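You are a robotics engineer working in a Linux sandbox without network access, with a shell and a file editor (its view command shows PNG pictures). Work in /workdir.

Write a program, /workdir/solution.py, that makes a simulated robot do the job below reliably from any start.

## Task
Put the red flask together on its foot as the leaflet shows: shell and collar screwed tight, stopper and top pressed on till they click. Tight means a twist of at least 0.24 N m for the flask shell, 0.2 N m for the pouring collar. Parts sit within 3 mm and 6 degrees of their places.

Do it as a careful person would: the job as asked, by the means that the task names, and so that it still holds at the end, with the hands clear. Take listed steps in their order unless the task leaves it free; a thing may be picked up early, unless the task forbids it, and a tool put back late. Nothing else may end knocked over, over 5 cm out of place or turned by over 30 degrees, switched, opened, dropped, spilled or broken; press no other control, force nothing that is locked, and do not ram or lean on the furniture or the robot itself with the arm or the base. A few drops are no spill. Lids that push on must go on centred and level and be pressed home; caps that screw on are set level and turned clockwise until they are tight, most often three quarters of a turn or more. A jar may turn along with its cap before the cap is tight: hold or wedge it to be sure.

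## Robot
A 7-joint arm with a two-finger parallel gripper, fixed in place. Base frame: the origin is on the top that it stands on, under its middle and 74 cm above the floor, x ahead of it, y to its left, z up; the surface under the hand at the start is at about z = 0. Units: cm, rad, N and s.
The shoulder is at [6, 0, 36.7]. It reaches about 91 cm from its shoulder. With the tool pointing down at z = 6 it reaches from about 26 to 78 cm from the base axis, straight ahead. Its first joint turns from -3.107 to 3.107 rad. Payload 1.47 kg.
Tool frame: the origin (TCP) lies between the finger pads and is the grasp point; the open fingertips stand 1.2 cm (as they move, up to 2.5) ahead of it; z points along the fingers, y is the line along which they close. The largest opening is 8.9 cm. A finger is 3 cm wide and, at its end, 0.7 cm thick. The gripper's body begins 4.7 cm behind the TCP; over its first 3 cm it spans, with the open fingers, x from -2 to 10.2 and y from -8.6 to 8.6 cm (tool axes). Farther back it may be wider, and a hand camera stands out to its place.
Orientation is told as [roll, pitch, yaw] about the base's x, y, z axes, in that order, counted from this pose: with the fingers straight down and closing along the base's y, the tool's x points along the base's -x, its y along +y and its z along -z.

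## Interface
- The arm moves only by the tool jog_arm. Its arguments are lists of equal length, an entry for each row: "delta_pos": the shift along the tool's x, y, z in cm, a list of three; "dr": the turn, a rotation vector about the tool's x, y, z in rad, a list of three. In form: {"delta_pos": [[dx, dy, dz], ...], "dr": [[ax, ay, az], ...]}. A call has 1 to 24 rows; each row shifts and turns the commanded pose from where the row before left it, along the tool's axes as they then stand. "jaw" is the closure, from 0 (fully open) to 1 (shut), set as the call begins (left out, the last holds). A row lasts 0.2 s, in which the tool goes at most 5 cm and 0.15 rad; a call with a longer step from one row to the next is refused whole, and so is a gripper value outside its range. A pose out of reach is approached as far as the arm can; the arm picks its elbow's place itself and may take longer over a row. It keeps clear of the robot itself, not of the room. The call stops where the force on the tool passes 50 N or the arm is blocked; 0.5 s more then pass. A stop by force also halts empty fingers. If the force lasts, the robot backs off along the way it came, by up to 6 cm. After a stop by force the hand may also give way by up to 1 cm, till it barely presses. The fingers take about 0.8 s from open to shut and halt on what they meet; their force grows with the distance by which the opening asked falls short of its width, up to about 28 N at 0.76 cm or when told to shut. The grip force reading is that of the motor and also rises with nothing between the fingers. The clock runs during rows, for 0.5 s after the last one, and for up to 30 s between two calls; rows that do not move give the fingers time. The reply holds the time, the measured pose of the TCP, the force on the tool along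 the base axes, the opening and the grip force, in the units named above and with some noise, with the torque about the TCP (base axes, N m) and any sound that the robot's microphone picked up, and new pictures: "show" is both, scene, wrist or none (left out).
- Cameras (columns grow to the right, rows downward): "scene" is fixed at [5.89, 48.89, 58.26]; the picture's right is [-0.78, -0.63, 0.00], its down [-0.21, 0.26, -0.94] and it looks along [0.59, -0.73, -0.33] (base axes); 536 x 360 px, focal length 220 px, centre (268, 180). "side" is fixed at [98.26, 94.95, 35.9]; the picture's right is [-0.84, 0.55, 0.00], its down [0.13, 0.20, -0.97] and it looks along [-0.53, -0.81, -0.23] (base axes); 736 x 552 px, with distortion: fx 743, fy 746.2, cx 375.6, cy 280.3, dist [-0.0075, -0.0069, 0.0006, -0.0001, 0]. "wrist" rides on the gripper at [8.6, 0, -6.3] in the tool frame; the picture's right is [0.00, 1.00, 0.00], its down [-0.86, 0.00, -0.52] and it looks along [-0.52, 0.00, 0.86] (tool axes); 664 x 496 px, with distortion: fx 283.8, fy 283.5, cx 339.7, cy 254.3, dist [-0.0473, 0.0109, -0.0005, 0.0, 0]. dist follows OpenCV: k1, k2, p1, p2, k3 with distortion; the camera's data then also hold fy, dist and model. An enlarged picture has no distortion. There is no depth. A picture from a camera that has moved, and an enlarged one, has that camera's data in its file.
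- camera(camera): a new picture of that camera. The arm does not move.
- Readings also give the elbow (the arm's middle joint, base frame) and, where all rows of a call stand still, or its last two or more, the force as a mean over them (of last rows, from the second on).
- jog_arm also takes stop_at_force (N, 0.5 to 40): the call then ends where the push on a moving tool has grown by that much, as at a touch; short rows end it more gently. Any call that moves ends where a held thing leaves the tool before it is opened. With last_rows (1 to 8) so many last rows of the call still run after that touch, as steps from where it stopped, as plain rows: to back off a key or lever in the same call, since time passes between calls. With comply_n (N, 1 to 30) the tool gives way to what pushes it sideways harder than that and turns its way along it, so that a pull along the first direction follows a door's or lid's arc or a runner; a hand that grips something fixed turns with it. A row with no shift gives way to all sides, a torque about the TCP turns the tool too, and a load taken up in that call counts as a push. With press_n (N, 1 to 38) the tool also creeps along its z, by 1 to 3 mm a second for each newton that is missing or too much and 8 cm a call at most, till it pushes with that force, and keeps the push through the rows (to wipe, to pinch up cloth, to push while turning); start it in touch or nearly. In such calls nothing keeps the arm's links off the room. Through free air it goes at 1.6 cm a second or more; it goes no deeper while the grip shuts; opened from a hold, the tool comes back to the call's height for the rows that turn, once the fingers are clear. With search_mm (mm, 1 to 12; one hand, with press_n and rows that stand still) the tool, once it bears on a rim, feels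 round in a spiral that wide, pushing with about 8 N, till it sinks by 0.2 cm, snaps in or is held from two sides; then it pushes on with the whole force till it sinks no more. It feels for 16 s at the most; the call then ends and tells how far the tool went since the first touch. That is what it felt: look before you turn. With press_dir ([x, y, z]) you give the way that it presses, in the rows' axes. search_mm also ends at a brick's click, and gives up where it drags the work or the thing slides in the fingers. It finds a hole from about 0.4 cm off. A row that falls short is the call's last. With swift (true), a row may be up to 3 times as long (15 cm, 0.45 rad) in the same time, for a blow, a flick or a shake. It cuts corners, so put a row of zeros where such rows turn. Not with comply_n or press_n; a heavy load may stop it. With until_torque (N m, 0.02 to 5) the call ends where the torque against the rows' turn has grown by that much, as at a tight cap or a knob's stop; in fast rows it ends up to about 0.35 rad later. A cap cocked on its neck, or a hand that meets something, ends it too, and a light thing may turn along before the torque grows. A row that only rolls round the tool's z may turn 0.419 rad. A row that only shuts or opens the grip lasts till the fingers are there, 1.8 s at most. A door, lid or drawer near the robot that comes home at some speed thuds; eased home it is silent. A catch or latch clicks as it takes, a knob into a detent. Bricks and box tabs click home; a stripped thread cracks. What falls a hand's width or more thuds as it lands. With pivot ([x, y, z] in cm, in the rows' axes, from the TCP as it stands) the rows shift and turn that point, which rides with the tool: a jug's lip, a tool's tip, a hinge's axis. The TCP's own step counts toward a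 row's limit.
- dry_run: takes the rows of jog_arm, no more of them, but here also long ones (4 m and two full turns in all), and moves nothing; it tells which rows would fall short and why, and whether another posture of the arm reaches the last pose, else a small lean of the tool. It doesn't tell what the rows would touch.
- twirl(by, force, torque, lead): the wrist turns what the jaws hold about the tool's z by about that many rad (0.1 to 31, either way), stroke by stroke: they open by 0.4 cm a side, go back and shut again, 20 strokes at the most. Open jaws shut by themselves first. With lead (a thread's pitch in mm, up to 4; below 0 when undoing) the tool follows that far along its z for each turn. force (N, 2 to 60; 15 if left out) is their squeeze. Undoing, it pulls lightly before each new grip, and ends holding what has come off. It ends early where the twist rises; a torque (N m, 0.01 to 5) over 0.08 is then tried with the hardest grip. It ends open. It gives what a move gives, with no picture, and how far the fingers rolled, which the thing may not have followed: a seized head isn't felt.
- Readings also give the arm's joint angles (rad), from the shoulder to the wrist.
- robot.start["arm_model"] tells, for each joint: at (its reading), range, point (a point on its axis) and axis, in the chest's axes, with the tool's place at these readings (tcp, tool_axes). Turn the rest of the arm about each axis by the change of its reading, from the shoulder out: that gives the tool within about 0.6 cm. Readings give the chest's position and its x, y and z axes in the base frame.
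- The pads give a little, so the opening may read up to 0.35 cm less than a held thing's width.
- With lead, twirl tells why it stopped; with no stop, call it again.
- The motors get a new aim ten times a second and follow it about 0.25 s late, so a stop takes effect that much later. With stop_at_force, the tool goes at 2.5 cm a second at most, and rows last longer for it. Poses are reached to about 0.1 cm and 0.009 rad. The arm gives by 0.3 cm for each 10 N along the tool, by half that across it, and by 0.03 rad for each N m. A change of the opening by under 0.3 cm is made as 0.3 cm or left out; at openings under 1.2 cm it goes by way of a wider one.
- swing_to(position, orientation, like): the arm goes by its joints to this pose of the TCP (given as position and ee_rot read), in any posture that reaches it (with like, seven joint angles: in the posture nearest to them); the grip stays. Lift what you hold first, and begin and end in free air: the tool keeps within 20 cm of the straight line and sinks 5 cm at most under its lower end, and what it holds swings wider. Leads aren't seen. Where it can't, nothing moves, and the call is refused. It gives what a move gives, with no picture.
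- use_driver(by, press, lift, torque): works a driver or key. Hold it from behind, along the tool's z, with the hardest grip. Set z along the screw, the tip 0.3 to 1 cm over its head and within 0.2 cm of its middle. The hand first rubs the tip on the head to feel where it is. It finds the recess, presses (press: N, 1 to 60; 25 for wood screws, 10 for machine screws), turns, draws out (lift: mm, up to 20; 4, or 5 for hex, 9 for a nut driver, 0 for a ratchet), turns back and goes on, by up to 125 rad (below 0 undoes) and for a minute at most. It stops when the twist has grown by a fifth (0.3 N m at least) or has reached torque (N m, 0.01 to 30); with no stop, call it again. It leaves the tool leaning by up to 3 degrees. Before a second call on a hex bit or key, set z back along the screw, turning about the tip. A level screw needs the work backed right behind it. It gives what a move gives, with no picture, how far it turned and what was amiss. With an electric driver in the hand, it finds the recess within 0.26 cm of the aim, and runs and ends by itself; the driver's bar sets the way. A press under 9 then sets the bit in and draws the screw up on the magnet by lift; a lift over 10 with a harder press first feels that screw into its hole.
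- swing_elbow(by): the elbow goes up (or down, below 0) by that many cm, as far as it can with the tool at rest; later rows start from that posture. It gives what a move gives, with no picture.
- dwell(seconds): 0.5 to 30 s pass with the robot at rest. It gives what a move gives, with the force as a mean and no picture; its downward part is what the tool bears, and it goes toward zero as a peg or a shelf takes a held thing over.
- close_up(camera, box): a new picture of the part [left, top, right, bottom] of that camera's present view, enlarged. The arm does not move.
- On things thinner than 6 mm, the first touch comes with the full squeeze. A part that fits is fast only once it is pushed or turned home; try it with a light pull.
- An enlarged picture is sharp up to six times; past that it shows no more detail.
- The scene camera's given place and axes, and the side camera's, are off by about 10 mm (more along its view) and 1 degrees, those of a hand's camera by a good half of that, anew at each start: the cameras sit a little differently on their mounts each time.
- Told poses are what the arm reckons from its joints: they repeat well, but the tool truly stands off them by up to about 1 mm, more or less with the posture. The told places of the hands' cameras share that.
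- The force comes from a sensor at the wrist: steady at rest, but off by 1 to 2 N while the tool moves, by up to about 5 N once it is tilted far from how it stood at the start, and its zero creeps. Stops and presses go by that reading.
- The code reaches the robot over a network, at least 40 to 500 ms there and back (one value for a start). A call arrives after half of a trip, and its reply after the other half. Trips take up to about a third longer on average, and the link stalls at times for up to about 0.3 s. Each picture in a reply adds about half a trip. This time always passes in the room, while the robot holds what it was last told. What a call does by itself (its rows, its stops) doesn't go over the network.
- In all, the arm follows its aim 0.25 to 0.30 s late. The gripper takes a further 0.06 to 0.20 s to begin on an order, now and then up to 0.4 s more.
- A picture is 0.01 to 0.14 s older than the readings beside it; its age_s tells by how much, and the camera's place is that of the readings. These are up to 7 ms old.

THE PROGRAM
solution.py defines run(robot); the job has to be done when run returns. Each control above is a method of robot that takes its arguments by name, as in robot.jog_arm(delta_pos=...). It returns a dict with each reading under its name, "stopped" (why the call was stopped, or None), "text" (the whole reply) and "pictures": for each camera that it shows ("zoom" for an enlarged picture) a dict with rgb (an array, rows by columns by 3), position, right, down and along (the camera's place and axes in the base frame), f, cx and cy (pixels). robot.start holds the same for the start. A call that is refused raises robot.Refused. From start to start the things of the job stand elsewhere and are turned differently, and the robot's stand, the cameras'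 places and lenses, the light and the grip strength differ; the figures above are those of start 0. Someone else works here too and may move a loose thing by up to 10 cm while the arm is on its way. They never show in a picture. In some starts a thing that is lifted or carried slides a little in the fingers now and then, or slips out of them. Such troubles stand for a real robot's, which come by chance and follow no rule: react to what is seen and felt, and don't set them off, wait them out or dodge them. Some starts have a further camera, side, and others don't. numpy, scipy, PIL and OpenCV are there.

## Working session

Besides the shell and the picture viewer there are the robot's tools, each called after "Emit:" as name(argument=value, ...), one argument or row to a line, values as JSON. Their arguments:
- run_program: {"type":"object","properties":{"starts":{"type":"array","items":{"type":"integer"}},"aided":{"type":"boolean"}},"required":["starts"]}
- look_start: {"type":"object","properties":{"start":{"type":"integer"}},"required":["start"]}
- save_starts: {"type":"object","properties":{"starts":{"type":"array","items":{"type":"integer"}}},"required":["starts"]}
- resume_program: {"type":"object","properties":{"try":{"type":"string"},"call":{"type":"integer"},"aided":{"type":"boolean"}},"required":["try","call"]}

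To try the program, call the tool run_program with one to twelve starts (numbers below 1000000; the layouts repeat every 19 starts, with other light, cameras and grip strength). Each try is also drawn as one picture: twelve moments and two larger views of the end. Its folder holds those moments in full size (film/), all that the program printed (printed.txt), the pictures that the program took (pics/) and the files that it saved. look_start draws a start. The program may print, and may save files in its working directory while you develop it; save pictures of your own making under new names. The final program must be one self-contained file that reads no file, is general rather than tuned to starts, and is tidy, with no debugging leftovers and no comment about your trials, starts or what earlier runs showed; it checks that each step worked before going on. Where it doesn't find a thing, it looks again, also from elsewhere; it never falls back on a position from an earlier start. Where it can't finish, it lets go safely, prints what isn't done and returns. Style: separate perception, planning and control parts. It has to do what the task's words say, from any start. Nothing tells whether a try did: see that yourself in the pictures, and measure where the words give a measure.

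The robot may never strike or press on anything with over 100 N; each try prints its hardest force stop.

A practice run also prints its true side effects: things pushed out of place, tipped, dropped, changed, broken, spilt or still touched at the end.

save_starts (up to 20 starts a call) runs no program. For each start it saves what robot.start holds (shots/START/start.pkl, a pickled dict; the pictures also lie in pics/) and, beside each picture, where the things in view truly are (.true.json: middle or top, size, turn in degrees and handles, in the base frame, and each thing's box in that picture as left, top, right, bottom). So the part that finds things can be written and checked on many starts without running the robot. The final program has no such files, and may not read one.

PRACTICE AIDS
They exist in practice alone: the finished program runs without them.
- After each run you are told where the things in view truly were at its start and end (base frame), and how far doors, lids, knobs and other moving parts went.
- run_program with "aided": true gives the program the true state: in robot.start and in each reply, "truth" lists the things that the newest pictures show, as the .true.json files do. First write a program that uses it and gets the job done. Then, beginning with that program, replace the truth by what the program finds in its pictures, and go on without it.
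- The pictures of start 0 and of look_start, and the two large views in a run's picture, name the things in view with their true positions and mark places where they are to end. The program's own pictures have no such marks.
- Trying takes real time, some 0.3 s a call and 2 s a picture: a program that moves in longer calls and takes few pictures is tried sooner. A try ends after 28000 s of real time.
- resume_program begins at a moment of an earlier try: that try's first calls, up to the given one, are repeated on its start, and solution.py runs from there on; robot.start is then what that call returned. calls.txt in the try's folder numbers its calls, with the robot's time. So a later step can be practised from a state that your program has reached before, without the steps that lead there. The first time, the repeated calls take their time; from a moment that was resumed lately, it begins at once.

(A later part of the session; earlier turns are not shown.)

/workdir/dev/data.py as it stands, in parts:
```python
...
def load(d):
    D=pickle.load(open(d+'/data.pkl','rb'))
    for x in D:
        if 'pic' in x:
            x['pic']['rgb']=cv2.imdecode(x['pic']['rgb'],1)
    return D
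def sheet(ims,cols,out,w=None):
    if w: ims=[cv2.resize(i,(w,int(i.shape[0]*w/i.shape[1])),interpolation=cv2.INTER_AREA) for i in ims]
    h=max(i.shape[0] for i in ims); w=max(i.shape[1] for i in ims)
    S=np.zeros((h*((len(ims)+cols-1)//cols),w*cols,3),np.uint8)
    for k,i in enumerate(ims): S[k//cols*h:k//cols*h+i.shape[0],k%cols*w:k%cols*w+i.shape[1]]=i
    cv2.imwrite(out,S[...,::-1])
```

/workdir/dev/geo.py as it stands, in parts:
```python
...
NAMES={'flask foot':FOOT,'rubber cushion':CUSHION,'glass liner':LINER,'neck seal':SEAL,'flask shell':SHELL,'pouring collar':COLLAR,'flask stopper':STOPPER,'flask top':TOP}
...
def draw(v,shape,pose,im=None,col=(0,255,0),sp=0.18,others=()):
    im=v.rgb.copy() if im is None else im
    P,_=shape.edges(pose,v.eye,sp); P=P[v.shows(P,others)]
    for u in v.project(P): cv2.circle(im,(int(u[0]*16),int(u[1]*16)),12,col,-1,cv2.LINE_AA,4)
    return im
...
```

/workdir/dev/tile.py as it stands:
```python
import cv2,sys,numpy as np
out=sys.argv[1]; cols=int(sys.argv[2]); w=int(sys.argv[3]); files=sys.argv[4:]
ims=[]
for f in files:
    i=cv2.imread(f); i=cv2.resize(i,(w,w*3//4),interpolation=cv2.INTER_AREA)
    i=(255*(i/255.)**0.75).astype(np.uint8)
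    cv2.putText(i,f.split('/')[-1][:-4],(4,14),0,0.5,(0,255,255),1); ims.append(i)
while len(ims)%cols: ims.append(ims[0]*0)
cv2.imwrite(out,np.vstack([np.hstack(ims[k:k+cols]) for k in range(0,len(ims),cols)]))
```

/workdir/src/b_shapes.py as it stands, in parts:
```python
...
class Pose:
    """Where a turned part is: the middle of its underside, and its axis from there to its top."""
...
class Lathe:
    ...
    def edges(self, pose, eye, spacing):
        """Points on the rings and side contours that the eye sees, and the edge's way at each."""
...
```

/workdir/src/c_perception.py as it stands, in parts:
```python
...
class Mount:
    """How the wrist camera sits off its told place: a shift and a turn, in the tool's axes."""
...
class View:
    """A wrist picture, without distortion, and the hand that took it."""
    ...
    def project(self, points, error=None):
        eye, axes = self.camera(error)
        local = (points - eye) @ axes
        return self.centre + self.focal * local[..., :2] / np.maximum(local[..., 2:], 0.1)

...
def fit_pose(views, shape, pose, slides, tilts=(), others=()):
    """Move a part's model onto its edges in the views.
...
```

```bash
cd /workdir; cat src/f_job.py dev/hooks.py
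```

```text
LOOKOUTS = [np.array(place, float) for place in ((46, 5, 36), (40, 28, 36), (40, -22, 36), (60, 0, 34))]
TRAVEL_HEIGHT = 23.0


def level_slides(span, depth=0.15):
    return [(X, span), (Y, span), (Z, depth)]


def any_tilt(span):
    return [(X, span), (Y, span)]


class Job:
    """The steps of the job, each checked before the next."""

    def __init__(self, robot):
        self.arm = Arm(robot)
        self.eyes = Eyes(robot, self.arm)
        self.bench = None
        self.held = None      # the part in the fingers and its pose in the tool's axes
        self.done = []

    # ---- getting about

    def travel(self, tcp, tool, ignored=()):
        arm = self.arm
        body, lowest, stride = hand_points(arm.opening), TRAVEL_HEIGHT, 4.0
        if self.held:
            shape, pose = self.held
            body, lowest, stride = np.vstack([body, shape.hull(pose), pose.base]), 0.0, 2.0
        arm.follow(route(self.bench, (arm.aim_tcp, arm.aim_tool), (tcp, tool), arm.joints[6], body,
                         lowest, stride, ignored), stride + 0.05)

    def yaw_for(self, tcp, opening, ignored=(), liked=None):
        return best_yaw(self.bench, lambda yaw: (tcp, tool_at(yaw)), opening, ignored,
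                        self.bench.yaw if liked is None else liked)[0]

    def hover(self, tcp):
        self.travel(tcp, tool_at(self.yaw_for(tcp, self.arm.opening)))

    def untwist(self):
        self.arm.untwist(LOOKOUTS[0], bearing(LOOKOUTS[0]) - 0.9)

    # ---- finding things

    def find_foot(self):
        for lookout in LOOKOUTS:
            self.arm.move(lookout, tool_at(bearing(lookout) - 0.9))
            view = self.eyes.wide()
            guess = Pose(at_height(lookout, BOARD_THICKNESS))
            for candidate in search([view], FOOT, guess, 33, 0.0, count=3):
                foot = self.eyes.measure(FOOT, candidate.pose, level_slides(1.0, 1.5))
                if foot:
                    return Bench(foot, board_direction([view], foot.base))
        raise Stuck('the foot was not found')

    def sight_foot(self, pose, span):
        view = self.eyes.close_up(FOOT, pose, span)
        fit = fit_pose([view], FOOT, pose, level_slides(span, span))
        fit = fit_pose([view], FOOT, fit.pose, level_slides(0.4, 0.8))
        return [(view, fit.pose)] if fit.support > Eyes.SURE else []

    def survey(self):
        """Find the foot, learn from it how the camera sits, and find the parts."""
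        arm = self.arm
        self.untwist()
        self.bench = bench = self.find_foot()
        self.hover(bench.middle + 20 * Z)
        sightings = []
        for quarter in range(4):
            if quarter:
                arm.roll(-np.sign(wrist) * np.pi / 2)
            else:
                wrist = arm.joints[6]
            sightings += self.sight_foot(bench.flask[FOOT], 2.5)
        if len(sightings) < 3:
            raise Stuck('the foot could not be measured')
        arm.roll(wrist - arm.joints[6])
        foot, _ = calibrate(self.eyes.mount, sightings, at_height(bench.middle, BOARD_THICKNESS))
        bench.flask[FOOT] = foot
        views = self.look_over(bench.middle)
        for shape in (SHELL, LINER, TOP, COLLAR, SEAL, CUSHION, STOPPER):
            self.find(shape, views)
        self.hover(foot.at(7))
        sightings += self.sight_foot(foot, 0.8)
        arm.open_to(0)
        if not arm.feel(foot.at(1.2), force=2, stride=0.2):
            raise Stuck('the foot was not where it was seen')
        underside = arm.tcp[2] - finger_reach(arm.opening) - FOOT_FLOOR
        arm.rise(5)
        bench.flask[FOOT], misfit = calibrate(self.eyes.mount, sightings, at_height(foot.base, underside))
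        bench.loose = {shape: pose.moved((underside - foot.base[2]) * Z)
                       for shape, pose in bench.loose.items()}

    def look_over(self, place, height=30.0):
        """Wide views of a place from both sides and from over it."""
        self.arm.open_to(Arm.WIDEST)
        views = []
        for offset in (-14, 14, 0):
            self.hover(at_height(place + offset * self.bench.along - 2 * self.bench.back,
                                 self.bench.middle[2] + height))
            views.append(self.eyes.wide())
        return views

    def find(self, shape, views):
        bench = self.bench
        lift = PEG_LUG_HEIGHT if shape is SEAL and bench.peg is None else 0.0
        others = bench.others(shape)
        for candidate in search(views, shape, Pose(bench.middle + lift * Z), 36, 0.2, count=12):
            if any(level_gap(candidate.pose.base, pose.base) < other.radius + shape.radius - 1
                   for other, pose in others):
                continue
            pose = self.eyes.measure(shape, candidate.pose, level_slides(2.5, 0.1), others=others)
            if pose:
                bench.loose[shape] = pose
                return
        raise Stuck(f'the {shape.name} was not found')

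    # ---- taking and setting down

    def held_pose(self):
        return self.held[1].moved(self.arm.tcp, self.arm.tool)

    def check_hold(self):
        """Measure how the part sits in the fingers."""
        arm, shape = self.arm, self.held[0]
        x, y, z = arm.tool.T
        pose = self.eyes.measure(shape, self.held_pose(), [(x, 0.7), (y, 0.12), (z, 0.9)],
                                 [(y, 0.1), (x, 0.02)], self.bench.others(shape))
        if not pose:
            raise Mishap('it is not seen in the fingers')
        self.held = shape, pose.moved(-arm.tool.T @ arm.tcp, arm.tool.T)

    def straddle(self, shape, pose, yaw):
        """Bring the open fingers down round a part, centred on it. Returns its pose."""
        arm = self.arm
        for hovering in (True, False):
            pose = self.eyes.measure(shape, pose, level_slides(0.8 if hovering else 0.4),
                                     others=self.bench.others(shape))
            if not pose:
                raise Mishap('it is no longer where it was')
            tcp, tool = grasp_pose(shape, pose, yaw)
            if hovering:
                arm.move_exactly(at_height(tcp, arm.aim_tcp[2]), tool)
                if arm.feel(at_height(arm.aim_tcp, tcp[2]), force=4):
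                    raise Mishap('the fingers met something')
            elif level_gap(tcp, arm.tcp) > 0.06:
                arm.move(arm.aim_tcp + at_height(tcp - arm.tcp, 0))
        return pose

    def pinch_seal(self):
        """Close on the soft ring so lightly and evenly that it stays free on its peg."""
        arm, ask = self.arm, HANDLING[SEAL].ask
        arm.wait()
        unloaded = arm.force
        for _ in range(6):
            arm.open_to(ask)
            if abs(arm.opening - ask) < 0.05:
                break
            arm.open_to(ask + 0.6)
        for _ in range(6):
            arm.wait()
            sideways = (arm.force - unloaded) @ arm.tool[:, 1]
            if abs(sideways) < 0.15:
                break
            arm.push(0.05 * np.sign(sideways) * arm.tool[:, 1])

    def pick(self, shape):
        arm, bench, handling = self.arm, self.bench, HANDLING[shape]
        if shape not in bench.loose:
            self.find(shape, self.look_over(bench.middle))
        pose = bench.loose[shape]
        if shape is SEAL and bench.peg is None:
            bench.peg = pose.base
        opening = min(handling.width + 2.0, Arm.WIDEST)
        yaw, room = best_yaw(bench, lambda a: grasp_pose(shape, pose, a), opening, [shape], bench.yaw)
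        arm.open_to(opening)
        self.travel(pose.at(shape.height + 4.5), tool_at(yaw))
        bench.loose[shape] = pose = self.straddle(shape, pose, yaw)
        if shape is SEAL:
            self.pinch_seal()
        else:
            arm.open_to(handling.ask)
        if abs(arm.opening - handling.width) > 0.4:
            raise Mishap('the fingers did not close on it')
        del bench.loose[shape]
        self.held = shape, pose.moved(-arm.tool.T @ arm.tcp, arm.tool.T)
        arm.follow([(arm.aim_tcp + 0.15 * k * Z, arm.aim_tool) for k in (1, 2, 3, 4, 5, 8, 12)], 1)
        self.check_hold()

    def carrying_pose(self, base, yaw):
        """The TCP and the tool's axes that hold the part upright with its underside at base."""
        pose = self.held[1]
        tool = turn(swing_between(tool_at(yaw) @ pose.axis, Z)) @ tool_at(yaw)
        return base - tool @ pose.base, tool

    def release(self, by=1.2):
        self.arm.open_to(min(self.arm.opening + by, Arm.WIDEST))
        self.held = None

    def flask_top(self):
        return max(pose.at(shape.height)[2] for shape, pose in self.bench.flask.items())

    def aim_for(self, shape):
        """The middle of what the part goes into or onto."""
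        base, height = {CUSHION: (FOOT, 1.0), LINER: (CUSHION, 1.8), SEAL: (LINER, 13.7),
                        SHELL: (FOOT, 2.2), COLLAR: (SHELL, 14.8), STOPPER: (COLLAR, 2.6),
                        TOP: (COLLAR, 2.0)}[shape]
        return self.bench.flask[base].at(height)

    def set_on(self, shape):
        """Carry the held part to the flask, lower it till it rests there, and let go."""
        arm, bench, handling = self.arm, self.bench, HANDLING[shape]
        aim, floor = self.aim_for(shape), bench.middle[2]
        above = at_height(aim, self.flask_top() + 1.3)
        yaw, _ = best_yaw(bench, lambda a: self.carrying_pose(at_height(aim, floor + handling.rest), a),
                          arm.opening + 1.2, bench.flask, bench.yaw)
        self.travel(*self.carrying_pose(above, yaw))
        self.check_hold()
        near = at_height(aim, self.flask_top() + 0.4)
        for _ in range(3):
            arm.move(*self.carrying_pose(near, yaw), stride=1.0)
            miss = at_height(aim - self.held_pose().base, 0)
            if np.linalg.norm(miss) < 0.05:
                break
            near = near + 0.7 * miss
        lowest = {CUSHION: 0.3, SEAL: 14.3}.get(shape, handling.seat - 0.5)
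        arm.feel(arm.aim_tcp + (floor + lowest - self.held_pose().base[2]) * Z,
                 force=2 if shape is SEAL else 3, stride=0.5 if shape is SHELL else 0.25)
        if shape is not CUSHION and self.held_pose().base[2] > floor + handling.rest:
            self.check_hold()
            if self.held_pose().base[2] > floor + handling.rest:
                arm.feel_for_hole(0.3)
        pose = self.held_pose()
        if shape is CUSHION:
            pose = Pose(at_height(pose.base, floor + handling.seat))
        self.release(0.9 if shape in (CUSHION, SEAL) else 1.5)
        arm.move(at_height(arm.aim_tcp, pose.at(shape.height + 3.8)[2]), tool_at(yaw), stride=1.5)
        self.see_on_flask(shape, pose)

    def see_on_flask(self, shape, guess, depth=0.6):
        pose = self.eyes.measure(shape, guess, level_slides(0.4, depth),
                                 any_tilt(0.15 if shape.height < 5 else 0.03), self.bench.others(shape))
        if not pose:
            raise Stuck(f'the {shape.name} is not seen on the flask')
        self.bench.flask[shape] = pose
        return pose

    def is_home(self, shape):
        """Look from just over the flask whether the part sits in its place."""
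        arm, bench = self.arm, self.bench
        home = Pose(at_height(bench.flask[shape].base, bench.middle[2] + HANDLING[shape].seat))
        arm.move(at_height(home.base, max(self.flask_top(), home.at(shape.height)[2]) + 3.8), stride=1.5)
        pose = self.see_on_flask(shape, home)
        return abs(pose.base[2] - home.base[2]) < 0.17 and pose.tilt < 0.06

    # ---- fastening

    def press(self, over, limit, lowest=-np.inf):
        """Press straight down with the fingertips, till a click, a force or a height."""
        arm = self.arm
        arm.move_exactly(at_height(over, arm.aim_tcp[2]), tool_at(arm.yaw))
        arm.wait()
        unloaded, clicks = arm.force, arm.clicks
        if not arm.feel(arm.aim_tcp - 4 * Z, force=2, stride=0.3):
            raise Mishap('the fingers found nothing to press')
        for _ in range(30):
            load = arm.force - unloaded
            if arm.clicks > clicks or load[2] > limit or arm.tcp[2] < lowest:
                break
            arm.push(at_height(0.7 * (over - arm.tcp) + 0.012 * load, -0.2))
        arm.rise(0.03 * max(load[2], 0) + 0.5, stride=0.4)
        return arm.clicks > clicks

    def seat_seal(self):
        arm, bench = self.arm, self.bench
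        arm.open_to(3.8)
        seat = bench.middle[2] + HANDLING[SEAL].seat + SEAL.height + finger_reach(arm.opening)
        self.press(self.aim_for(SEAL), 24, seat - 0.15)

    def screw(self, shape, torque):
        arm, bench, handling = self.arm, self.bench, HANDLING[shape]
        pose = bench.flask[shape]
        arm.open_to(handling.width + 1.6)
        arm.roll(-2.6 - arm.joints[6])
        tcp, tool = grasp_pose(shape, Pose(at_height(self.aim_for(shape), pose.base[2])), arm.yaw)
        arm.move_exactly(at_height(tcp, arm.aim_tcp[2]), tool)
        arm.feel(at_height(arm.aim_tcp, tcp[2] + 0.1))
        arm.open_to(handling.ask)
        arm.roll(5.2, 0.3, press_n=4, until_torque=0.15)
        for _ in range(3):
            if arm.twirl(20, torque):
                break
        arm.move_exactly(at_height(tcp, arm.aim_tcp[2]), tool_at(arm.yaw))
        if arm.joints[6] > 1.5:
            arm.roll(-2.0)
        arm.wait()
        unloaded = arm.torque[2]
        arm.open_to(handling.ask)
        for _ in range(40):
            twist = arm.torque[2] - unloaded
            if twist >= torque:
                break
            arm.push(0 * Z, 0.04 if twist < 0.12 else 0.015)
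        self.release(1.6)
        arm.rise(shape.height - handling.tips + 1.5)
        arm.roll(wrist_angle(arm.tcp, tool_at(self.yaw_for(arm.tcp, arm.opening))) - arm.joints[6])
        if twist < torque:
            raise Mishap('it did not get tight')

    def snap(self, shape, opening):
        arm = self.arm
        arm.open_to(opening)
        if not self.press(self.aim_for(shape), 42):
            raise Mishap('no click was heard')
        arm.rise(1.5)
        arm.open_to(7.0)

    def fasten(self, shape):
        if shape is SEAL:
            self.seat_seal()
        elif shape in (SHELL, COLLAR):
            self.screw(shape, 0.36 if shape is SHELL else 0.31)
        elif shape in (STOPPER, TOP):
            self.snap(shape, 1.0 if shape is STOPPER else 2.5)

    def install(self, shape):
        for _ in range(5):
            try:
                if shape not in self.bench.flask:
                    if self.arm.twisted:
                        self.untwist()
                    self.pick(shape)
                    self.set_on(shape)
                self.fasten(shape)
                if self.is_home(shape):
                    self.done.append(shape)
                    return
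            except Mishap as mishap:
                print(f'{shape.name}: {mishap}; trying again')
                self.release()
                self.bench.loose.pop(shape, None)
                self.arm.move(at_height(self.arm.aim_tcp, max(self.arm.aim_tcp[2] + 3, TRAVEL_HEIGHT)))
        raise Stuck(f'the {shape.name} could not be fitted')


def run(robot):
    job = Job(robot)
    try:
        job.survey()
        for shape in HANDLING:
            job.install(shape)
        job.arm.rise(8)
        print('The flask is assembled.')
    except (Stuck, Mishap, robot.Refused) as reason:
        print(f'Not done: {", ".join(s.name for s in HANDLING if s not in job.done)} ({reason}).')


# ---------------------------------------------------------------- dev hooks (not in the final file)
import time as _time, pickle as _pickle, traceback as _tb
_TRUE={'foot':'flask foot','cushion':'rubber cushion','liner':'glass liner','seal':'neck seal','shell':'flask shell','collar':'pouring collar','stopper':'flask stopper','top':'flask top'}
class _Spy:
    def __init__(s,robot):
        s.r=robot; s.start=robot.start; s.Refused=robot.Refused; s.n=0; s.f=open('log.txt','w'); s.truth={}; s.clock=0
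    def log(s,*a): print(*a,file=s.f,flush=True)
    def __getattr__(s,name):
        fn=getattr(s.r,name)
        def call(**kw):
            s.n+=1
            try: r=fn(**kw)
            except s.Refused as e: s.log(s.n,name,'REFUSED',e,str(kw)[:300]); raise
            for t in r.get('truth',[]): s.truth[t['name']]=t
            k={a:b for a,b in kw.items() if a not in('delta_pos','dr','camera')}
            if 'delta_pos' in kw: k['n']=len(kw['delta_pos'])
            k=' '.join(f'{a}={np.round(b,2).tolist() if not isinstance(b,str) else b}' for a,b in k.items())
            if 'position' in r and 'ee_rot' in r:
                s.clock=r['clock']
                extra=[l[:110] for l in r['text'].split('\n') if l.split(':')[0] not in('clock','position','ee_rot','ft_force','wrist_torque','width','gripper_force','joint angles','elbow','chest position','chest axes',"joints allow a turn about the tool's z of",'truth','mean force')]
                extra=['TOUCH' if 'changed by as much' in l else l for l in extra]
                s.log(f"{s.n} {name[:5]} {k} t={r['clock']} p={r['position']} e={r['ee_rot']} F={r['ft_force']} Tz={r['wrist_torque'][2]} w={r['width']} g={r['gripper_force']} j7={r['joint angles'][6]}".replace(', ',','),*extra)
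            elif name=='dry_run': s.log(s.n,name,r['text'][:200].replace('\n',' | '))
            return r
        return call
_run=run
def run(robot):
    global fit_pose,search,print
    spy=_Spy(robot); fit0=fit_pose; search0=search; fits=[]; t0=_time.process_time()
    def fit_pose(views,shape,pose,slides,tilts=(),others=()):
        f=fit0(views,shape,pose,slides,tilts,others); v=views[0]
        t=spy.truth.get(_TRUE.get(shape.name)); mid=f.pose.at(shape.height/2)
        err='' if not t else 'err %s tilt %s'%(np.round(mid-t['centre'],2).tolist(),t['tilt'])
        spy.log(f'   FIT@{spy.n} {shape.name} {f.support:.2f} base {np.round(f.pose.base,2).tolist()} axis {np.round(f.pose.axis,3).tolist()} moved {np.round(v.tool.T@(f.pose.base-pose.base),2).tolist()} {err}')
        im=v.rgb.copy(); P,_=shape.edges(f.pose,v.eye,0.3); P=P[v.shows(P,others)]
        for u in v.project(P): cv2.circle(im,(int(u[0]*16),int(u[1]*16)),20,(0,255,0) if f.support>0.5 else (255,0,255),-1,cv2.LINE_AA,4)
        cv2.putText(im,f'{spy.n} {shape.name} {f.support:.2f}',(5,30),0,1,(0,0,255),2)
        cv2.imwrite(f'fit_{spy.n:03d}_{len(fits):03d}.jpg',im[...,::-1],[1,80])
        fits.append(dict(n=spy.n,shape=shape.name,support=f.support,guess=(pose.base,pose.axis),pose=(f.pose.base,f.pose.axis),slides=slides,tilts=tilts,others=[(a.name,b.base,b.axis) for a,b in others],tcp=v.tcp,tool=v.tool,w=v.opening,error=v.mount.error.copy(),eye=v.told_eye,focal=v.focal,centre=v.centre,truth=t))
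        return f
    def search(views,shape,*a,**k):
        F=search0(views,shape,*a,**k); spy.log('   SEARCH',shape.name,[(round(f.support,2),*np.round(f.pose.base[:2],1).tolist()) for f in F[:5]]); return F
    for name in ('survey','install','pick','set_on','fasten','is_home','find','stand_up','let_go'):
        if not hasattr(Job,name): continue
        def wrap_(fn,name=name):
            def w(self,*a,**k):
                spy.log('==',name,*[getattr(x,'name','') for x in a],f'(call {spy.n})')
                try: r=fn(self,*a,**k)
                except (Mishap,Stuck) as e: spy.log('!!',name,repr(e)); raise
                if name=='survey': spy.log('   MOUNT',np.round(self.eyes.mount.error,3),'foot',self.bench.middle,'back',self.bench.back)
                if name=='is_home': spy.log('   HOME',r)
                return r
            return w
        setattr(Job,name,wrap_(getattr(Job,name)))
    try: _run(spy)
    finally: _pickle.dump(fits,open('fits.pkl','wb')); spy.log('cpu',_time.process_time()-t0)
```

```bash
cd /workdir; cut -c1-230 runs/018_start3/log.txt; cat runs/018_start3/printed.txt
```

```text
== survey (call 0)
1 jog_a n=3 t=1.3 p=[36.42,34.71,36.03] e=[0.0,0.0,0.0] F=[0.1,-0.1,-0.4] Tz=0.0 w=8.88 g=0.0 j7=-2.295
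2 jog_a n=8 t=3.8 p=[46.03,4.95,35.99] e=[0.0,0.002,0.0] F=[0.0,0.1,-0.2] Tz=0.0 w=8.88 g=0.0 j7=-2.953
3 jog_a n=3 t=5.2 p=[46.01,4.98,35.99] e=[-0.002,-0.002,-1.012] F=[0.0,-0.3,-0.2] Tz=0.0 w=8.88 g=0.1 j7=-1.963
4 swing position=[46.0,5.0,36.0] orientation=[0.0,0.0,-0.78] like=[0.12,-0.2,0.0,2.2,0.0,1.2,-2.24] t=6.4 p=[46.03,4.99,36.01] e=[0.0,-0.002,-0.773] F=[0.0,-0.2,-0.1] Tz=0.0 w=8.88 g=0.0 j7=-2.241
   SEARCH foot [(0.41, 56.3, 11.9), (0.34, 42.9, 8.1), (0.34, 46.1, -18.7)]
   FIT@6 foot 0.61 base [56.25, 12.05, 2.47] axis [0.0, 0.0, 1.0] moved [0.15, 0.07, -0.07] err [0.15, 0.25, 0.07] tilt 0
7 jog_a n=9 t=11.0 p=[56.26,12.1,22.48] e=[-0.002,0.0,-0.766] F=[0.1,0.0,-0.1] Tz=0.0 w=8.88 g=0.1 j7=-2.128
   FIT@8 foot 0.67 base [56.35, 11.77, 2.34] axis [0.0, 0.0, 1.0] moved [-0.27, -0.13, 0.13] err [0.25, -0.03, -0.06] tilt 0
   FIT@8 foot 0.67 base [56.35, 11.77, 2.34] axis [0.0, 0.0, 1.0] moved [-0.0, -0.0, 0.0] err [0.25, -0.03, -0.06] tilt 0
9 jog_a n=4 t=13.5 p=[56.25,12.06,22.47] e=[-0.003,0.0,-2.34] F=[0.2,0.0,-0.2] Tz=0.0 w=8.88 g=0.0 j7=-0.6
   FIT@10 foot 0.66 base [55.86, 11.62, 2.35] axis [0.0, 0.0, 1.0] moved [-0.58, 0.02, 0.12] err [-0.24, -0.18, -0.05] tilt 0
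   FIT@10 foot 0.66 base [55.86, 11.62, 2.35] axis [0.0, 0.0, 1.0] moved [0.0, 0.0, -0.0] err [-0.24, -0.18, -0.05] tilt 0
11 jog_a n=4 t=15.9 p=[56.23,12.03,22.48] e=[-0.003,-0.002,2.367] F=[0.3,0.1,-0.2] Tz=0.0 w=8.88 g=0.0 j7=0.927
   FIT@12 foot 0.35 base [55.68, 12.21, 1.78] axis [0.0, 0.0, 1.0] moved [-0.52, 0.29, 0.69] err [-0.42, 0.41, -0.62] tilt 0
   FIT@12 foot 0.61 base [55.74, 12.08, 2.35] axis [0.0, 0.0, 1.0] moved [0.13, 0.05, -0.56] err [-0.36, 0.28, -0.05] tilt 0
13 jog_a n=4 t=18.4 p=[56.22,12.0,22.51] e=[0.0,0.0,0.796] F=[0.1,0.5,-0.5] Tz=0.0 w=8.88 g=0.1 j7=2.426
   FIT@14 foot 0.63 base [56.21, 12.21, 2.37] axis [0.0, 0.0, 1.0] moved [-0.08, 0.13, 0.11] err [0.11, 0.41, -0.03] tilt 0
   FIT@14 foot 0.64 base [56.21, 12.21, 2.37] axis [0.0, 0.0, 1.0] moved [-0.0, -0.0, 0.0] err [0.11, 0.41, -0.03] tilt 0
15 jog_a n=12 t=22.4 p=[56.19,12.08,22.43] e=[0.0,-0.002,-0.927] F=[0.3,-0.1,-0.3] Tz=0.0 w=8.88 g=0.0 j7=-1.97
16 jog_a jaw=0.0 n=1 t=23.4 p=[56.21,12.06,22.49] e=[0.0,-0.004,-0.93] F=[0.4,0.0,0.0] Tz=0.0 w=8.88 g=0.0 j7=-1.965
17 jog_a n=8 t=25.8 p=[44.79,3.24,32.46] e=[-0.002,0.0,-0.771] F=[0.3,-0.2,-0.4] Tz=-0.01 w=8.88 g=0.0 j7=-2.278
19 jog_a n=8 t=28.6 p=[64.3,23.38,32.41] e=[-0.003,0.002,-0.771] F=[0.6,-0.2,0.1] Tz=0.0 w=8.88 g=0.1 j7=-1.955
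21 jog_a n=4 t=30.7 p=[54.54,13.26,32.39] e=[0.002,0.0,-0.772] F=[0.3,0.1,-0.3] Tz=0.0 w=8.88 g=0.0 j7=-2.096
== find shell  (call 22)
   SEARCH shell [(0.43, 43.9, -9.0), (0.14, 41.1, 8.2), (0.13, 60.1, 26.4), (0.13, 43.7, -6.4), (0.12, 85.7, -5.6)]
   FIT@23 shell 0.61 base [44.01, -8.86, 2.43] axis [0.0, 0.0, 1.0] moved [0.03, 0.13, -0.03] err [0.31, 0.24, 0.03] tilt 0
== find liner  (call 23)
   SEARCH liner [(0.31, 51.7, -1.2), (0.19, 60.3, 27.4), (0.18, 41.1, 8.0), (0.15, 69.7, 21.6), (0.15, 43.7, -10.4)]
   FIT@24 liner 0.59 base [51.64, -1.13, 2.41] axis [0.0, 0.0, 1.0] moved [0.1, -0.04, -0.01] err [0.14, 0.17, -0.04] tilt 0
== find top  (call 24)
   SEARCH top [(0.52, 70.7, 21.4), (0.3, 55.1, 12.2), (0.26, 42.3, 8.4), (0.24, 60.1, 24.8), (0.22, 74.7, 4.0)]
   FIT@25 top 0.71 base [70.84, 21.4, 2.41] axis [0.0, 0.0, 1.0] moved [-0.09, 0.05, -0.01] err [-0.06, 0.4, 0.01] tilt 0
== find collar  (call 25)
   SEARCH collar [(0.47, 42.7, 7.4), (0.36, 67.1, 31.4), (0.33, 60.7, 25.2), (0.25, 55.7, 12.2), (0.19, 36.1, 0.8)]
   FIT@26 collar 0.70 base [42.68, 7.57, 2.37] axis [0.0, 0.0, 1.0] moved [0.15, 0.06, 0.04] err [0.08, -0.03, -0.03] tilt 0
== find seal  (call 26)
   SEARCH seal [(0.55, 67.5, 31.6), (0.39, 60.9, 25.6), (0.35, 42.5, 7.4), (0.3, 55.7, 12.0), (0.23, 35.7, 0.4)]
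   FIT@27 seal 0.69 base [67.52, 31.66, 3.47] axis [0.0, 0.0, 1.0] moved [0.04, 0.01, -0.07] err [-0.18, 0.46, 0.07] tilt 0
== find cushion  (call 27)
   SEARCH cushion [(0.46, 67.5, 31.4), (0.43, 60.7, 25.4), (0.35, 42.7, 7.2), (0.28, 55.7, 11.8), (0.21, 75.3, 4.0)]
   FIT@28 cushion 0.73 base [60.86, 25.54, 2.42] axis [0.0, 0.0, 1.0] moved [-0.01, 0.17, -0.02] err [-0.14, 0.34, 0.02] tilt 0
== find stopper  (call 28)
   SEARCH stopper [(0.44, 36.3, 1.2), (0.38, 66.7, 31.2), (0.36, 42.7, 7.8), (0.29, 60.1, 25.4), (0.21, 55.7, 12.8)]
   FIT@29 stopper 0.65 base [36.43, 1.16, 2.4] axis [0.0, 0.0, 1.0] moved [-0.11, 0.02, -0.0] err [0.13, -0.04, 0.0] tilt 0
30 jog_a n=8 t=48.6 p=[56.1,11.91,9.39] e=[0.0,0.0,-0.772] F=[0.3,0.0,0.1] Tz=0.01 w=8.88 g=0.2 j7=-2.108
   FIT@31 foot 0.66 base [56.06, 11.81, 2.37] axis [0.0, 0.0, 1.0] moved [-0.09, -0.06, 0.03] err [-0.04, 0.01, -0.03] tilt 0
   FIT@31 foot 0.66 base [56.06, 11.81, 2.37] axis [0.0, 0.0, 1.0] moved [0.0, -0.0, -0.0] err [-0.04, 0.01, -0.03] tilt 0
32 jog_a jaw=1.0 n=1 t=51.3 p=[56.05,11.91,9.41] e=[0.0,0.0,-0.769] F=[0.2,-0.1,0.0] Tz=0.01 w=0.0 g=20.9 j7=-2.108
33 jog_a stop_at_force=2 n=24 t=56.5 p=[56.06,11.92,5.32] e=[0.0,0.0,-0.769] F=[0.6,-0.1,0.3] Tz=0.0 w=0.0 g=20.8 j7=-2.098 TOUCH
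34 jog_a n=3 t=58.0 p=[56.03,11.89,10.36] e=[0.0,0.0,-0.772] F=[0.4,0.1,0.0] Tz=0.0 w=0.0 g=20.8 j7=-2.101
   MOUNT [ 0.328  0.218 -0.288  0.015  0.014  0.   ] foot [56.03485352 11.92323285  2.41      ] back [ 0.7193398  -0.69465837 -0.        ]
== install cushion (call 34)
== pick cushion (call 34)
35 jog_a jaw=0.26 n=1 t=60.0 p=[56.03,11.9,10.33] e=[0.0,0.0,-0.769] F=[0.3,0.0,-0.1] Tz=0.0 w=6.56 g=0.0 j7=-2.1
36 jog_a n=12 t=63.9 p=[60.94,25.56,8.76] e=[0.0,0.0,-0.772] F=[0.2,0.1,-0.1] Tz=0.0 w=6.56 g=0.0 j7=-1.868
   FIT@37 cushion 0.62 base [60.94, 25.37, 2.43] axis [0.0, 0.0, 1.0] moved [-0.17, -0.06, 0.0] err [-0.06, 0.17, 0.03] tilt 0
38 jog_a n=1 t=66.1 p=[60.92,25.43,8.75] e=[0.0,0.0,-0.77] F=[0.4,0.0,0.0] Tz=0.0 w=6.56 g=0.1 j7=-1.869
39 jog_a stop_at_force=4 n=6 t=68.0 p=[60.96,25.41,5.72] e=[0.0,0.0,-0.77] F=[0.4,-0.3,0.2] Tz=0.0 w=6.56 g=0.2 j7=-1.864
   FIT@40 cushion 0.58 base [61.01, 25.33, 2.47] axis [0.0, 0.0, 1.0] moved [-0.07, 0.02, -0.04] err [0.01, 0.13, 0.07] tilt 0
41 jog_a n=1 t=69.4 p=[61.01,25.34,5.76] e=[0.0,0.0,-0.771] F=[0.1,-0.1,0.1] Tz=0.0 w=6.56 g=0.0 j7=-1.866
42 jog_a jaw=0.52 n=1 t=70.8 p=[61.05,25.34,5.82] e=[0.0,0.0,-0.771] F=[0.1,-0.1,1.9] Tz=0.0 w=4.35 g=1.4 j7=-1.866
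43 jog_a n=7 t=73.0 p=[61.03,25.35,7.6] e=[0.002,0.0,-0.771] F=[0.4,-0.2,-0.5] Tz=0.0 w=4.32 g=1.6 j7=-1.866
   FIT@44 cushion 0.59 base [61.28, 25.11, 3.87] axis [-0.009, 0.011, 1.0] moved [-0.37, 0.03, 0.38] err [0.28, -0.18, -0.23] tilt 0
== set_on cushion (call 44)
45 jog_a n=11 t=76.6 p=[55.81,12.19,9.64] e=[0.007,0.011,-0.768] F=[0.6,-0.1,-0.4] Tz=0.0 w=4.32 g=1.9 j7=-2.087
   FIT@46 cushion 0.60 base [56.1, 12.02, 5.96] axis [-0.003, 0.0, 1.0] moved [-0.02, 0.05, -0.05] err [0.2, -0.18, -0.24] tilt 1
47 jog_a n=1 t=78.0 p=[55.82,12.16,8.72] e=[0.005,0.009,-0.768] F=[0.5,-0.1,-0.1] Tz=0.01 w=4.32 g=1.7 j7=-2.084
48 jog_a n=1 t=78.9 p=[55.72,12.09,8.7] e=[0.005,0.011,-0.768] F=[0.6,-0.1,-0.2] Tz=0.0 w=4.32 g=1.8 j7=-2.086
49 jog_a stop_at_force=3 n=10 t=81.7 p=[55.74,12.13,6.94] e=[0.005,0.011,-0.768] F=[0.3,-0.1,0.9] Tz=0.0 w=4.32 g=1.8 j7=-2.079 TOUCH
50 jog_a jaw=0.41 n=1 t=82.8 p=[55.73,12.13,6.93] e=[0.005,0.011,-0.768] F=[0.2,-0.1,0.4] Tz=0.0 w=5.24 g=0.0 j7=-2.079
51 jog_a n=2 t=84.0 p=[55.64,12.16,8.51] e=[0.004,0.002,-0.768] F=[0.1,-0.2,0.0] Tz=0.0 w=5.24 g=0.0 j7=-2.068
   FIT@52 cushion 0.73 base [55.7, 12.26, 3.33] axis [0.135, -0.106, 0.985] moved [0.44, -0.0, -0.42] err [-0.07, 0.16, 0.12] tilt 9
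== fasten cushion (call 52)
== is_home cushion (call 52)
53 jog_a n=1 t=85.4 p=[55.74,12.35,8.92] e=[0.004,0.002,-0.768] F=[0.2,-0.2,-0.2] Tz=0.0 w=5.24 g=0.0 j7=-2.066
   FIT@54 cushion 0.73 base [55.68, 12.26, 3.34] axis [0.136, -0.106, 0.985] moved [0.02, -0.02, -0.43] err [-0.1, 0.16, 0.13] tilt 9
   HOME False
== fasten cushion (call 54)
== is_home cushion (call 54)
55 jog_a n=1 t=86.8 p=[55.65,12.28,8.93] e=[0.004,0.002,-0.768] F=[0.6,-0.2,0.0] Tz=0.0 w=5.24 g=0.1 j7=-2.066
   FIT@56 cushion 0.70 base [55.71, 12.24, 3.33] axis [0.132, -0.106, 0.986] moved [-0.03, 0.01, -0.42] err [-0.07, 0.14, 0.12] tilt 9
   HOME False
== fasten cushion (call 56)
== is_home cushion (call 56)
57 jog_a n=1 t=88.4 p=[55.65,12.28,8.93] e=[0.004,0.002,-0.768] F=[0.3,-0.3,-0.2] Tz=0.0 w=5.24 g=0.1 j7=-2.066
   FIT@58 cushion 0.74 base [55.69, 12.28, 3.37] axis [0.135, -0.106, 0.985] moved [0.04, 0.02, -0.46] err [-0.09, 0.18, 0.16] tilt 9
   HOME False
== fasten cushion (call 58)
== is_home cushion (call 58)
59 jog_a n=1 t=89.8 p=[55.65,12.28,8.93] e=[0.004,0.002,-0.768] F=[0.3,-0.1,-0.3] Tz=0.0 w=5.24 g=0.1 j7=-2.066
   FIT@60 cushion 0.73 base [55.69, 12.28, 3.37] axis [0.135, -0.106, 0.985] moved [0.01, 0.0, -0.46] err [-0.09, 0.18, 0.16] tilt 9
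   HOME False
== fasten cushion (call 60)
== is_home cushion (call 60)
   FIT@61 cushion 0.73 base [55.69, 12.28, 3.37] axis [0.135, -0.106, 0.985] moved [0.0, 0.0, -0.46] err [-0.09, 0.18, 0.16] tilt 9
   HOME False
!! install Stuck('the cushion could not be fitted')
cpu 18.885049147
Not done: cushion, liner, seal, shell, collar, stopper, top (the cushion could not be fitted).
```

```bash
cd /workdir; python3 dev/tile.py /tmp/a.png 3 520 runs/018_start3/fit_037_018.jpg runs/018_start3/fit_040_019.jpg runs/018_start3/fit_044_020.jpg runs/018_start3/fit_046_021.jpg runs/018_start3/fit_052_022.jpg runs/018_start3/fit_054_023.jpg
```

```text
(no output)
```

View /tmp/a.png

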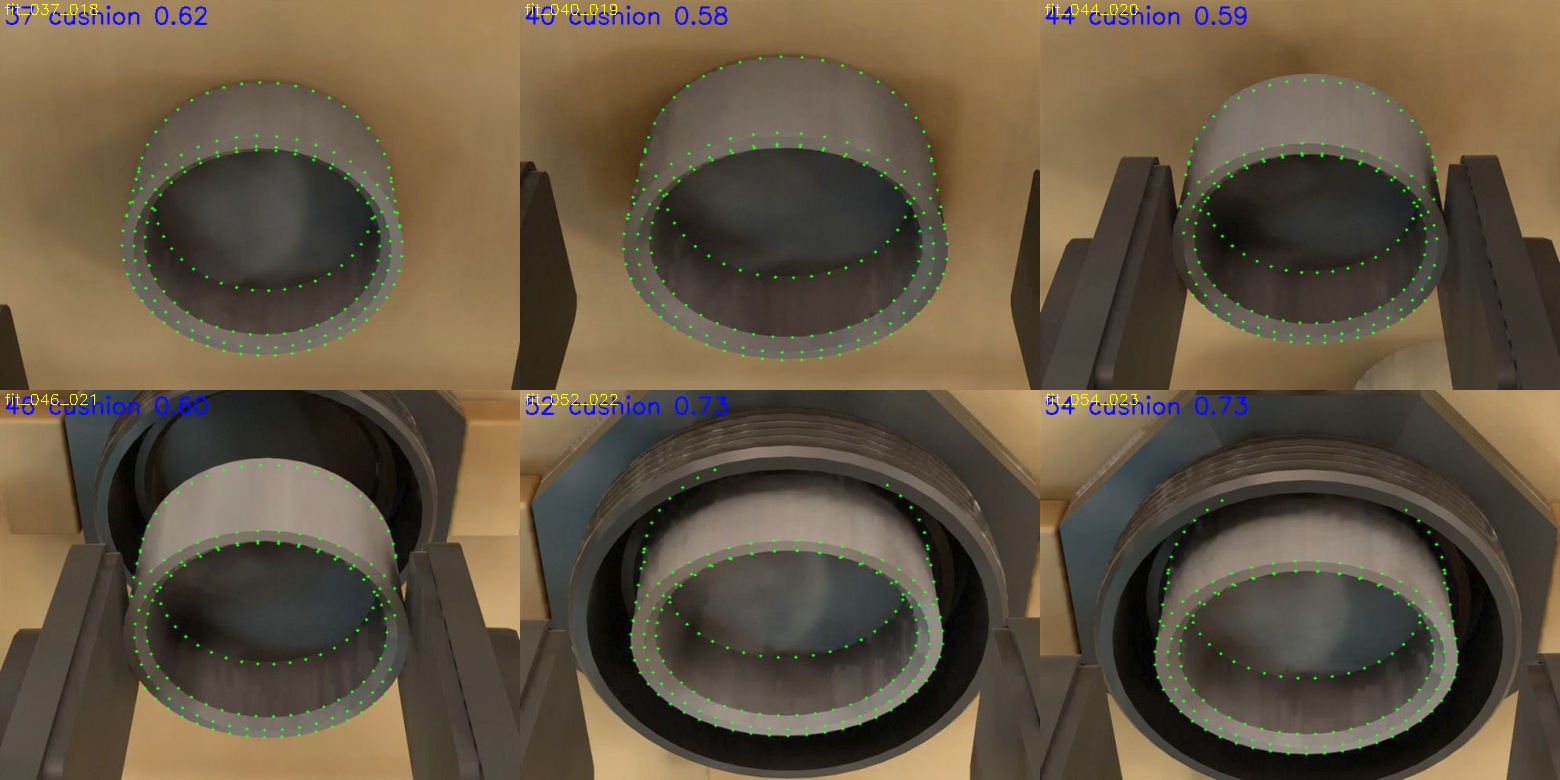

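```bash
cd /workdir; ls runs/018_start3/pics | head -70 | tr '\n' ' '; cat runs/018_start3/pics/*44*.json 2>/dev/null | head -30; cat dev/data.py dev/geo.py; head -5 runs/018_start3/calls.txt
```

```text
000_scene.json 000_scene.png 000_side.json 000_side.png 000_wrist.json 000_wrist.png 006_wrist.json 006_wrist.png 007_zoom.json 007_zoom.png 010_zoom.json 010_zoom.png 012_zoom.json 012_zoom.png 014_zoom.json 014_zoom.png 017_zoom.json 017_zoom.png 022_wrist.json 022_wrist.png 025_wrist.json 025_wrist.png 027_wrist.json 027_wrist.png 028_zoom.json 028_zoom.png 030_zoom.json 030_zoom.png 031_zoom.json 031_zoom.png 032_zoom.json 032_zoom.png 034_zoom.json 034_zoom.png 035_zoom.json 035_zoom.png 036_zoom.json 036_zoom.png 039_zoom.json 039_zoom.png 047_zoom.json 047_zoom.png 050_zoom.json 050_zoom.png 055_zoom.json 055_zoom.png 058_zoom.json 058_zoom.png 065_zoom.json 065_zoom.png 067_zoom.json 067_zoom.png 070_zoom.json 070_zoom.png 072_zoom.json 072_zoom.png 074_zoom.json 074_zoom.png 075_zoom.json 075_zoom.png import pickle,numpy as np,cv2,glob
def load(d):
    D=pickle.load(open(d+'/data.pkl','rb'))
    for x in D:
        if 'pic' in x:
            x['pic']['rgb']=cv2.imdecode(x['pic']['rgb'],1)
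    return D
def sheet(ims,cols,out,w=None):
    if w: ims=[cv2.resize(i,(w,int(i.shape[0]*w/i.shape[1])),interpolation=cv2.INTER_AREA) for i in ims]
    h=max(i.shape[0] for i in ims); w=max(i.shape[1] for i in ims)
    S=np.zeros((h*((len(ims)+cols-1)//cols),w*cols,3),np.uint8)
    for k,i in enumerate(ims): S[k//cols*h:k//cols*h+i.shape[0],k%cols*w:k%cols*w+i.shape[1]]=i
    cv2.imwrite(out,S[...,::-1])
import sys; sys.path.insert(0,'/workdir/dev')
from data import *
from lib import *
import lib
NAMES={'flask foot':FOOT,'rubber cushion':CUSHION,'glass liner':LINER,'neck seal':SEAL,'flask shell':SHELL,'pouring collar':COLLAR,'flask stopper':STOPPER,'flask top':TOP}
def tpose(t): return Pose(np.array([*t['centre'][:2],t['foot_top_z'][0]],float))
def mkview(d,m): return View(d['pic'],d['p'],d['R'],d['w'],m)
def draw(v,shape,pose,im=None,col=(0,255,0),sp=0.18,others=()):
    im=v.rgb.copy() if im is None else im
    P,_=shape.edges(pose,v.eye,sp); P=P[v.shows(P,others)]
    for u in v.project(P): cv2.circle(im,(int(u[0]*16),int(u[1]*16)),12,col,-1,cv2.LINE_AA,4)
    return im
RUNS=[3,7,10,24,25,34,36,37]
def calib(D,verbose=False):
    m=Mount(); S=[]
    p=tpose(D[1]['truth']['flask foot'])
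    for d in D:
        if d['kind']=='zoom' and (d['tag'][:3] in('cal','low')):
            v=mkview(d,m); f=fit_pose([v],FOOT,p,[(X,1.3),(Y,1.3),(Z,1.0)]); S.append((v,f.pose))
            if verbose: print('  ',d['tag'],np.round(f.pose.base-p.base,2),round(f.support,2))
    foot,mis=calibrate(m,S,p.base)
    return m,foot,mis,p
1 1.3 s jog_arm
2 3.8 s jog_arm
3 5.2 s jog_arm
4 6.4 s swing_to
5 6.7 s camera
```

```bash
cd /workdir; cat runs/018_start3/pics/055_zoom.json | tr -d ' \n' | cut -c1-600; echo; cat > dev/replay.py <<'E'
import sys,json,glob,pickle; sys.path.insert(0,'/workdir/dev')
from geo import *
BY={s.name:s for s in NAMES.values()}
def fits(run):
    P=[]
    for j in sorted(glob.glob(run+'/pics/*_zoom.json')+glob.glob(run+'/pics/*_wrist.json')):
        d=json.load(open(j)); d['file']=j[:-4]+'png'; P.append(d)
    out=[]
    for f in pickle.load(open(run+'/fits.pkl','rb')):
        d=min(P,key=lambda d:np.abs(np.array(d['position'])-f['eye']).sum()+abs(d['f']-f['focal'][0])+abs(d['cx']-.5-f['centre'][0])+abs(d['cy']-.5-f['centre'][1]))
        f['pic']=d; f['run']=run; out.append(f)
    return out
def view(f):
    m=Mount(); m.error=f['error'].copy(); d=dict(f['pic']); d['rgb']=cv2.imread(d['file'])[...,::-1]
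    return View(d,f['tcp'],f['tool'],f['w'],m)
def others(f): return [(BY[n],Pose(b,a)) for n,b,a in f['others']]
def truth_pose(f):
    s=BY[f['shape']]; return Pose(np.array(f['truth']['centre'],float)-Z*s.height/2)
E
cat > /tmp/t.py <<'E'
import sys; sys.path.insert(0,'/workdir/dev')
from replay import *
F=[f for f in fits('runs/018_start3') if f['n'] in (40,44)]
ims=[]
for f in F:
    v=view(f); s=BY[f['shape']]; g=Pose(*f['guess'])
    r=fit_pose([v],s,g,[(X,.1),(Y,.1),(Z,.1)],others=others(f)); print(f['n'],r.support,r.pose.base-g.base,f['truth'])
    ims+= [v.rgb,draw(v,s,r.pose)]
sheet(ims,2,'/tmp/a.png')
E
OMP_NUM_THREADS=1 python3 /tmp/t.py
```

```text
{"position":[54.8,31.39,13.85],"right":[0.6981,0.7159,0.0012],"down":[0.613,-0.5988,0.5155],"along":[0.3698,-0.3591,-0.8569],"f":926.2,"cx":349.4,"cy":30.4,"age_s":0.044}

40 0.5811560281352304 [ 0.05816135 -0.03216108  0.04517694] {'name': 'rubber cushion', 'centre': [61.0, 25.2, 3.3], 'size': [4.6, 4.6, 1.8], 'yaw': -135.0, 'tilt': 0, 'foot_top_z': [2.4, 4.2]}
44 0.44798729007131666 [-0.02218013 -0.03033743 -0.06279445] {'name': 'rubber cushion', 'centre': [61.0, 25.3, 5.0], 'size': [4.6, 4.6, 1.8], 'yaw': -135.0, 'tilt': 0, 'foot_top_z': [4.1, 5.9]}
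```

View /tmp/a.png

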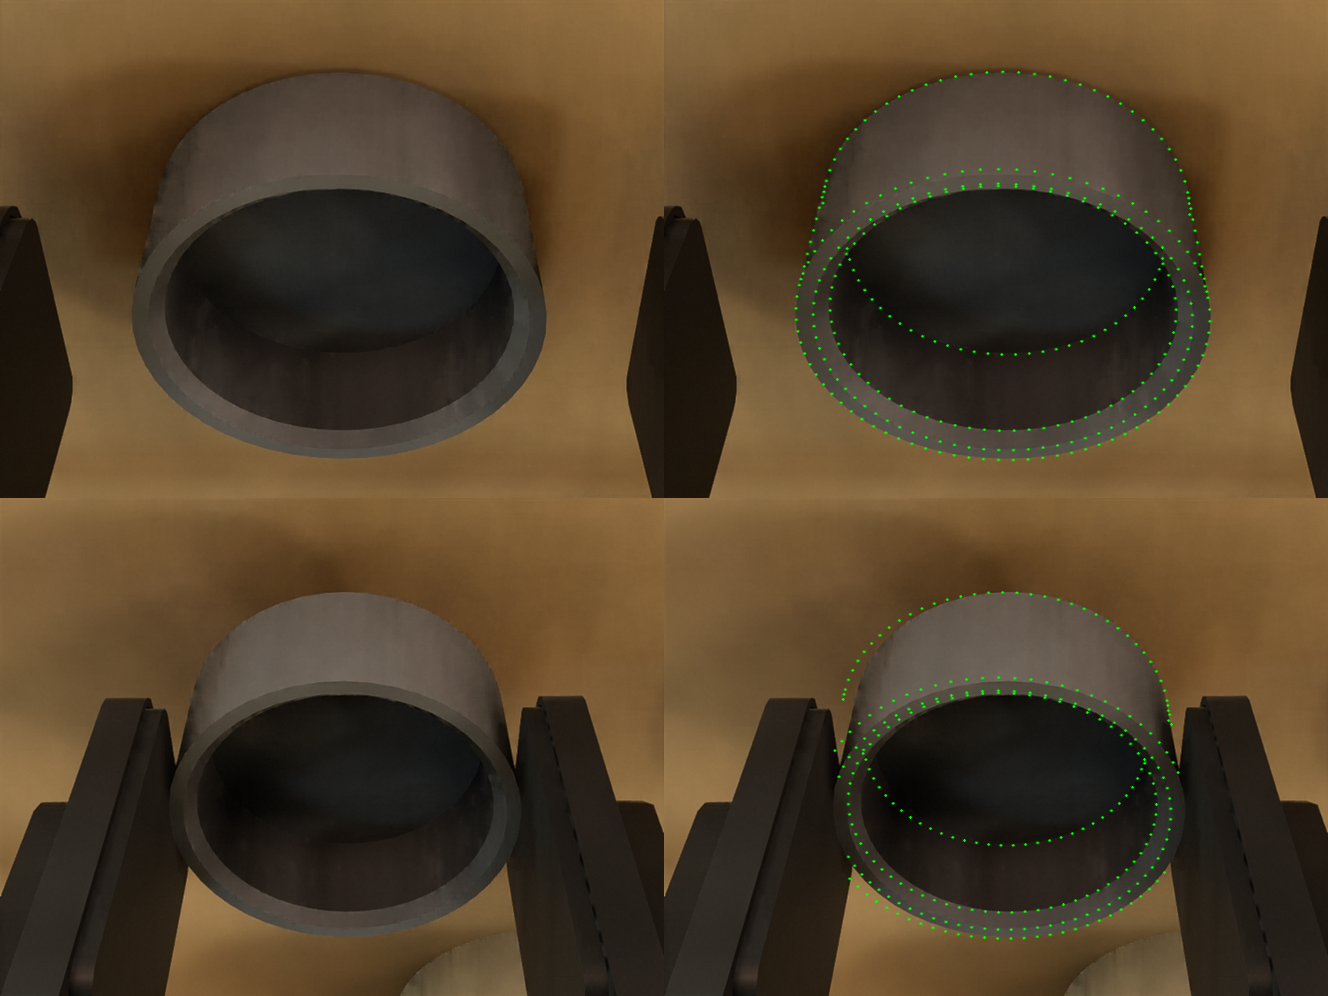

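```bash
cd /workdir; cat > /tmp/t.py <<'E'
import sys; sys.path.insert(0,'/workdir/dev')
from replay import *
F=[f for f in fits('runs/018_start3') if f['n'] in (40,44,46)]
ims=[]
for f in F:
    v=view(f); s=BY[f['shape']]; g=Pose(*f['guess'])
    if f['n']==40: g=Pose(*f['pose'])
    if f['n']==44: rel=v.tool.T@(g.base-v.tcp)
    if f['n']==46: g=Pose(v.tcp+v.tool@rel,-v.tool[:,2])
    P,W=s.edges(g,v.eye,0.25); U=v.project(P)
    lo=U.min(0)-25; hi=U.max(0)+25; k=900/(hi[0]-lo[0])
    M=np.array([[k,0,-lo[0]*k],[0,k,-lo[1]*k]])
    im=cv2.warpAffine((255*(v.rgb/255.)**0.6).astype(np.uint8),M,(900,900),flags=cv2.INTER_CUBIC)
    for u in (U-lo)*k: cv2.circle(im,(int(u[0]*16),int(u[1]*16)),20,(0,255,0),-1,cv2.LINE_AA,4)
    ims.append(im)
sheet(ims[:2],2,'/tmp/a.png')
E
OMP_NUM_THREADS=1 python3 /tmp/t.py
```

```text
(no output)
```

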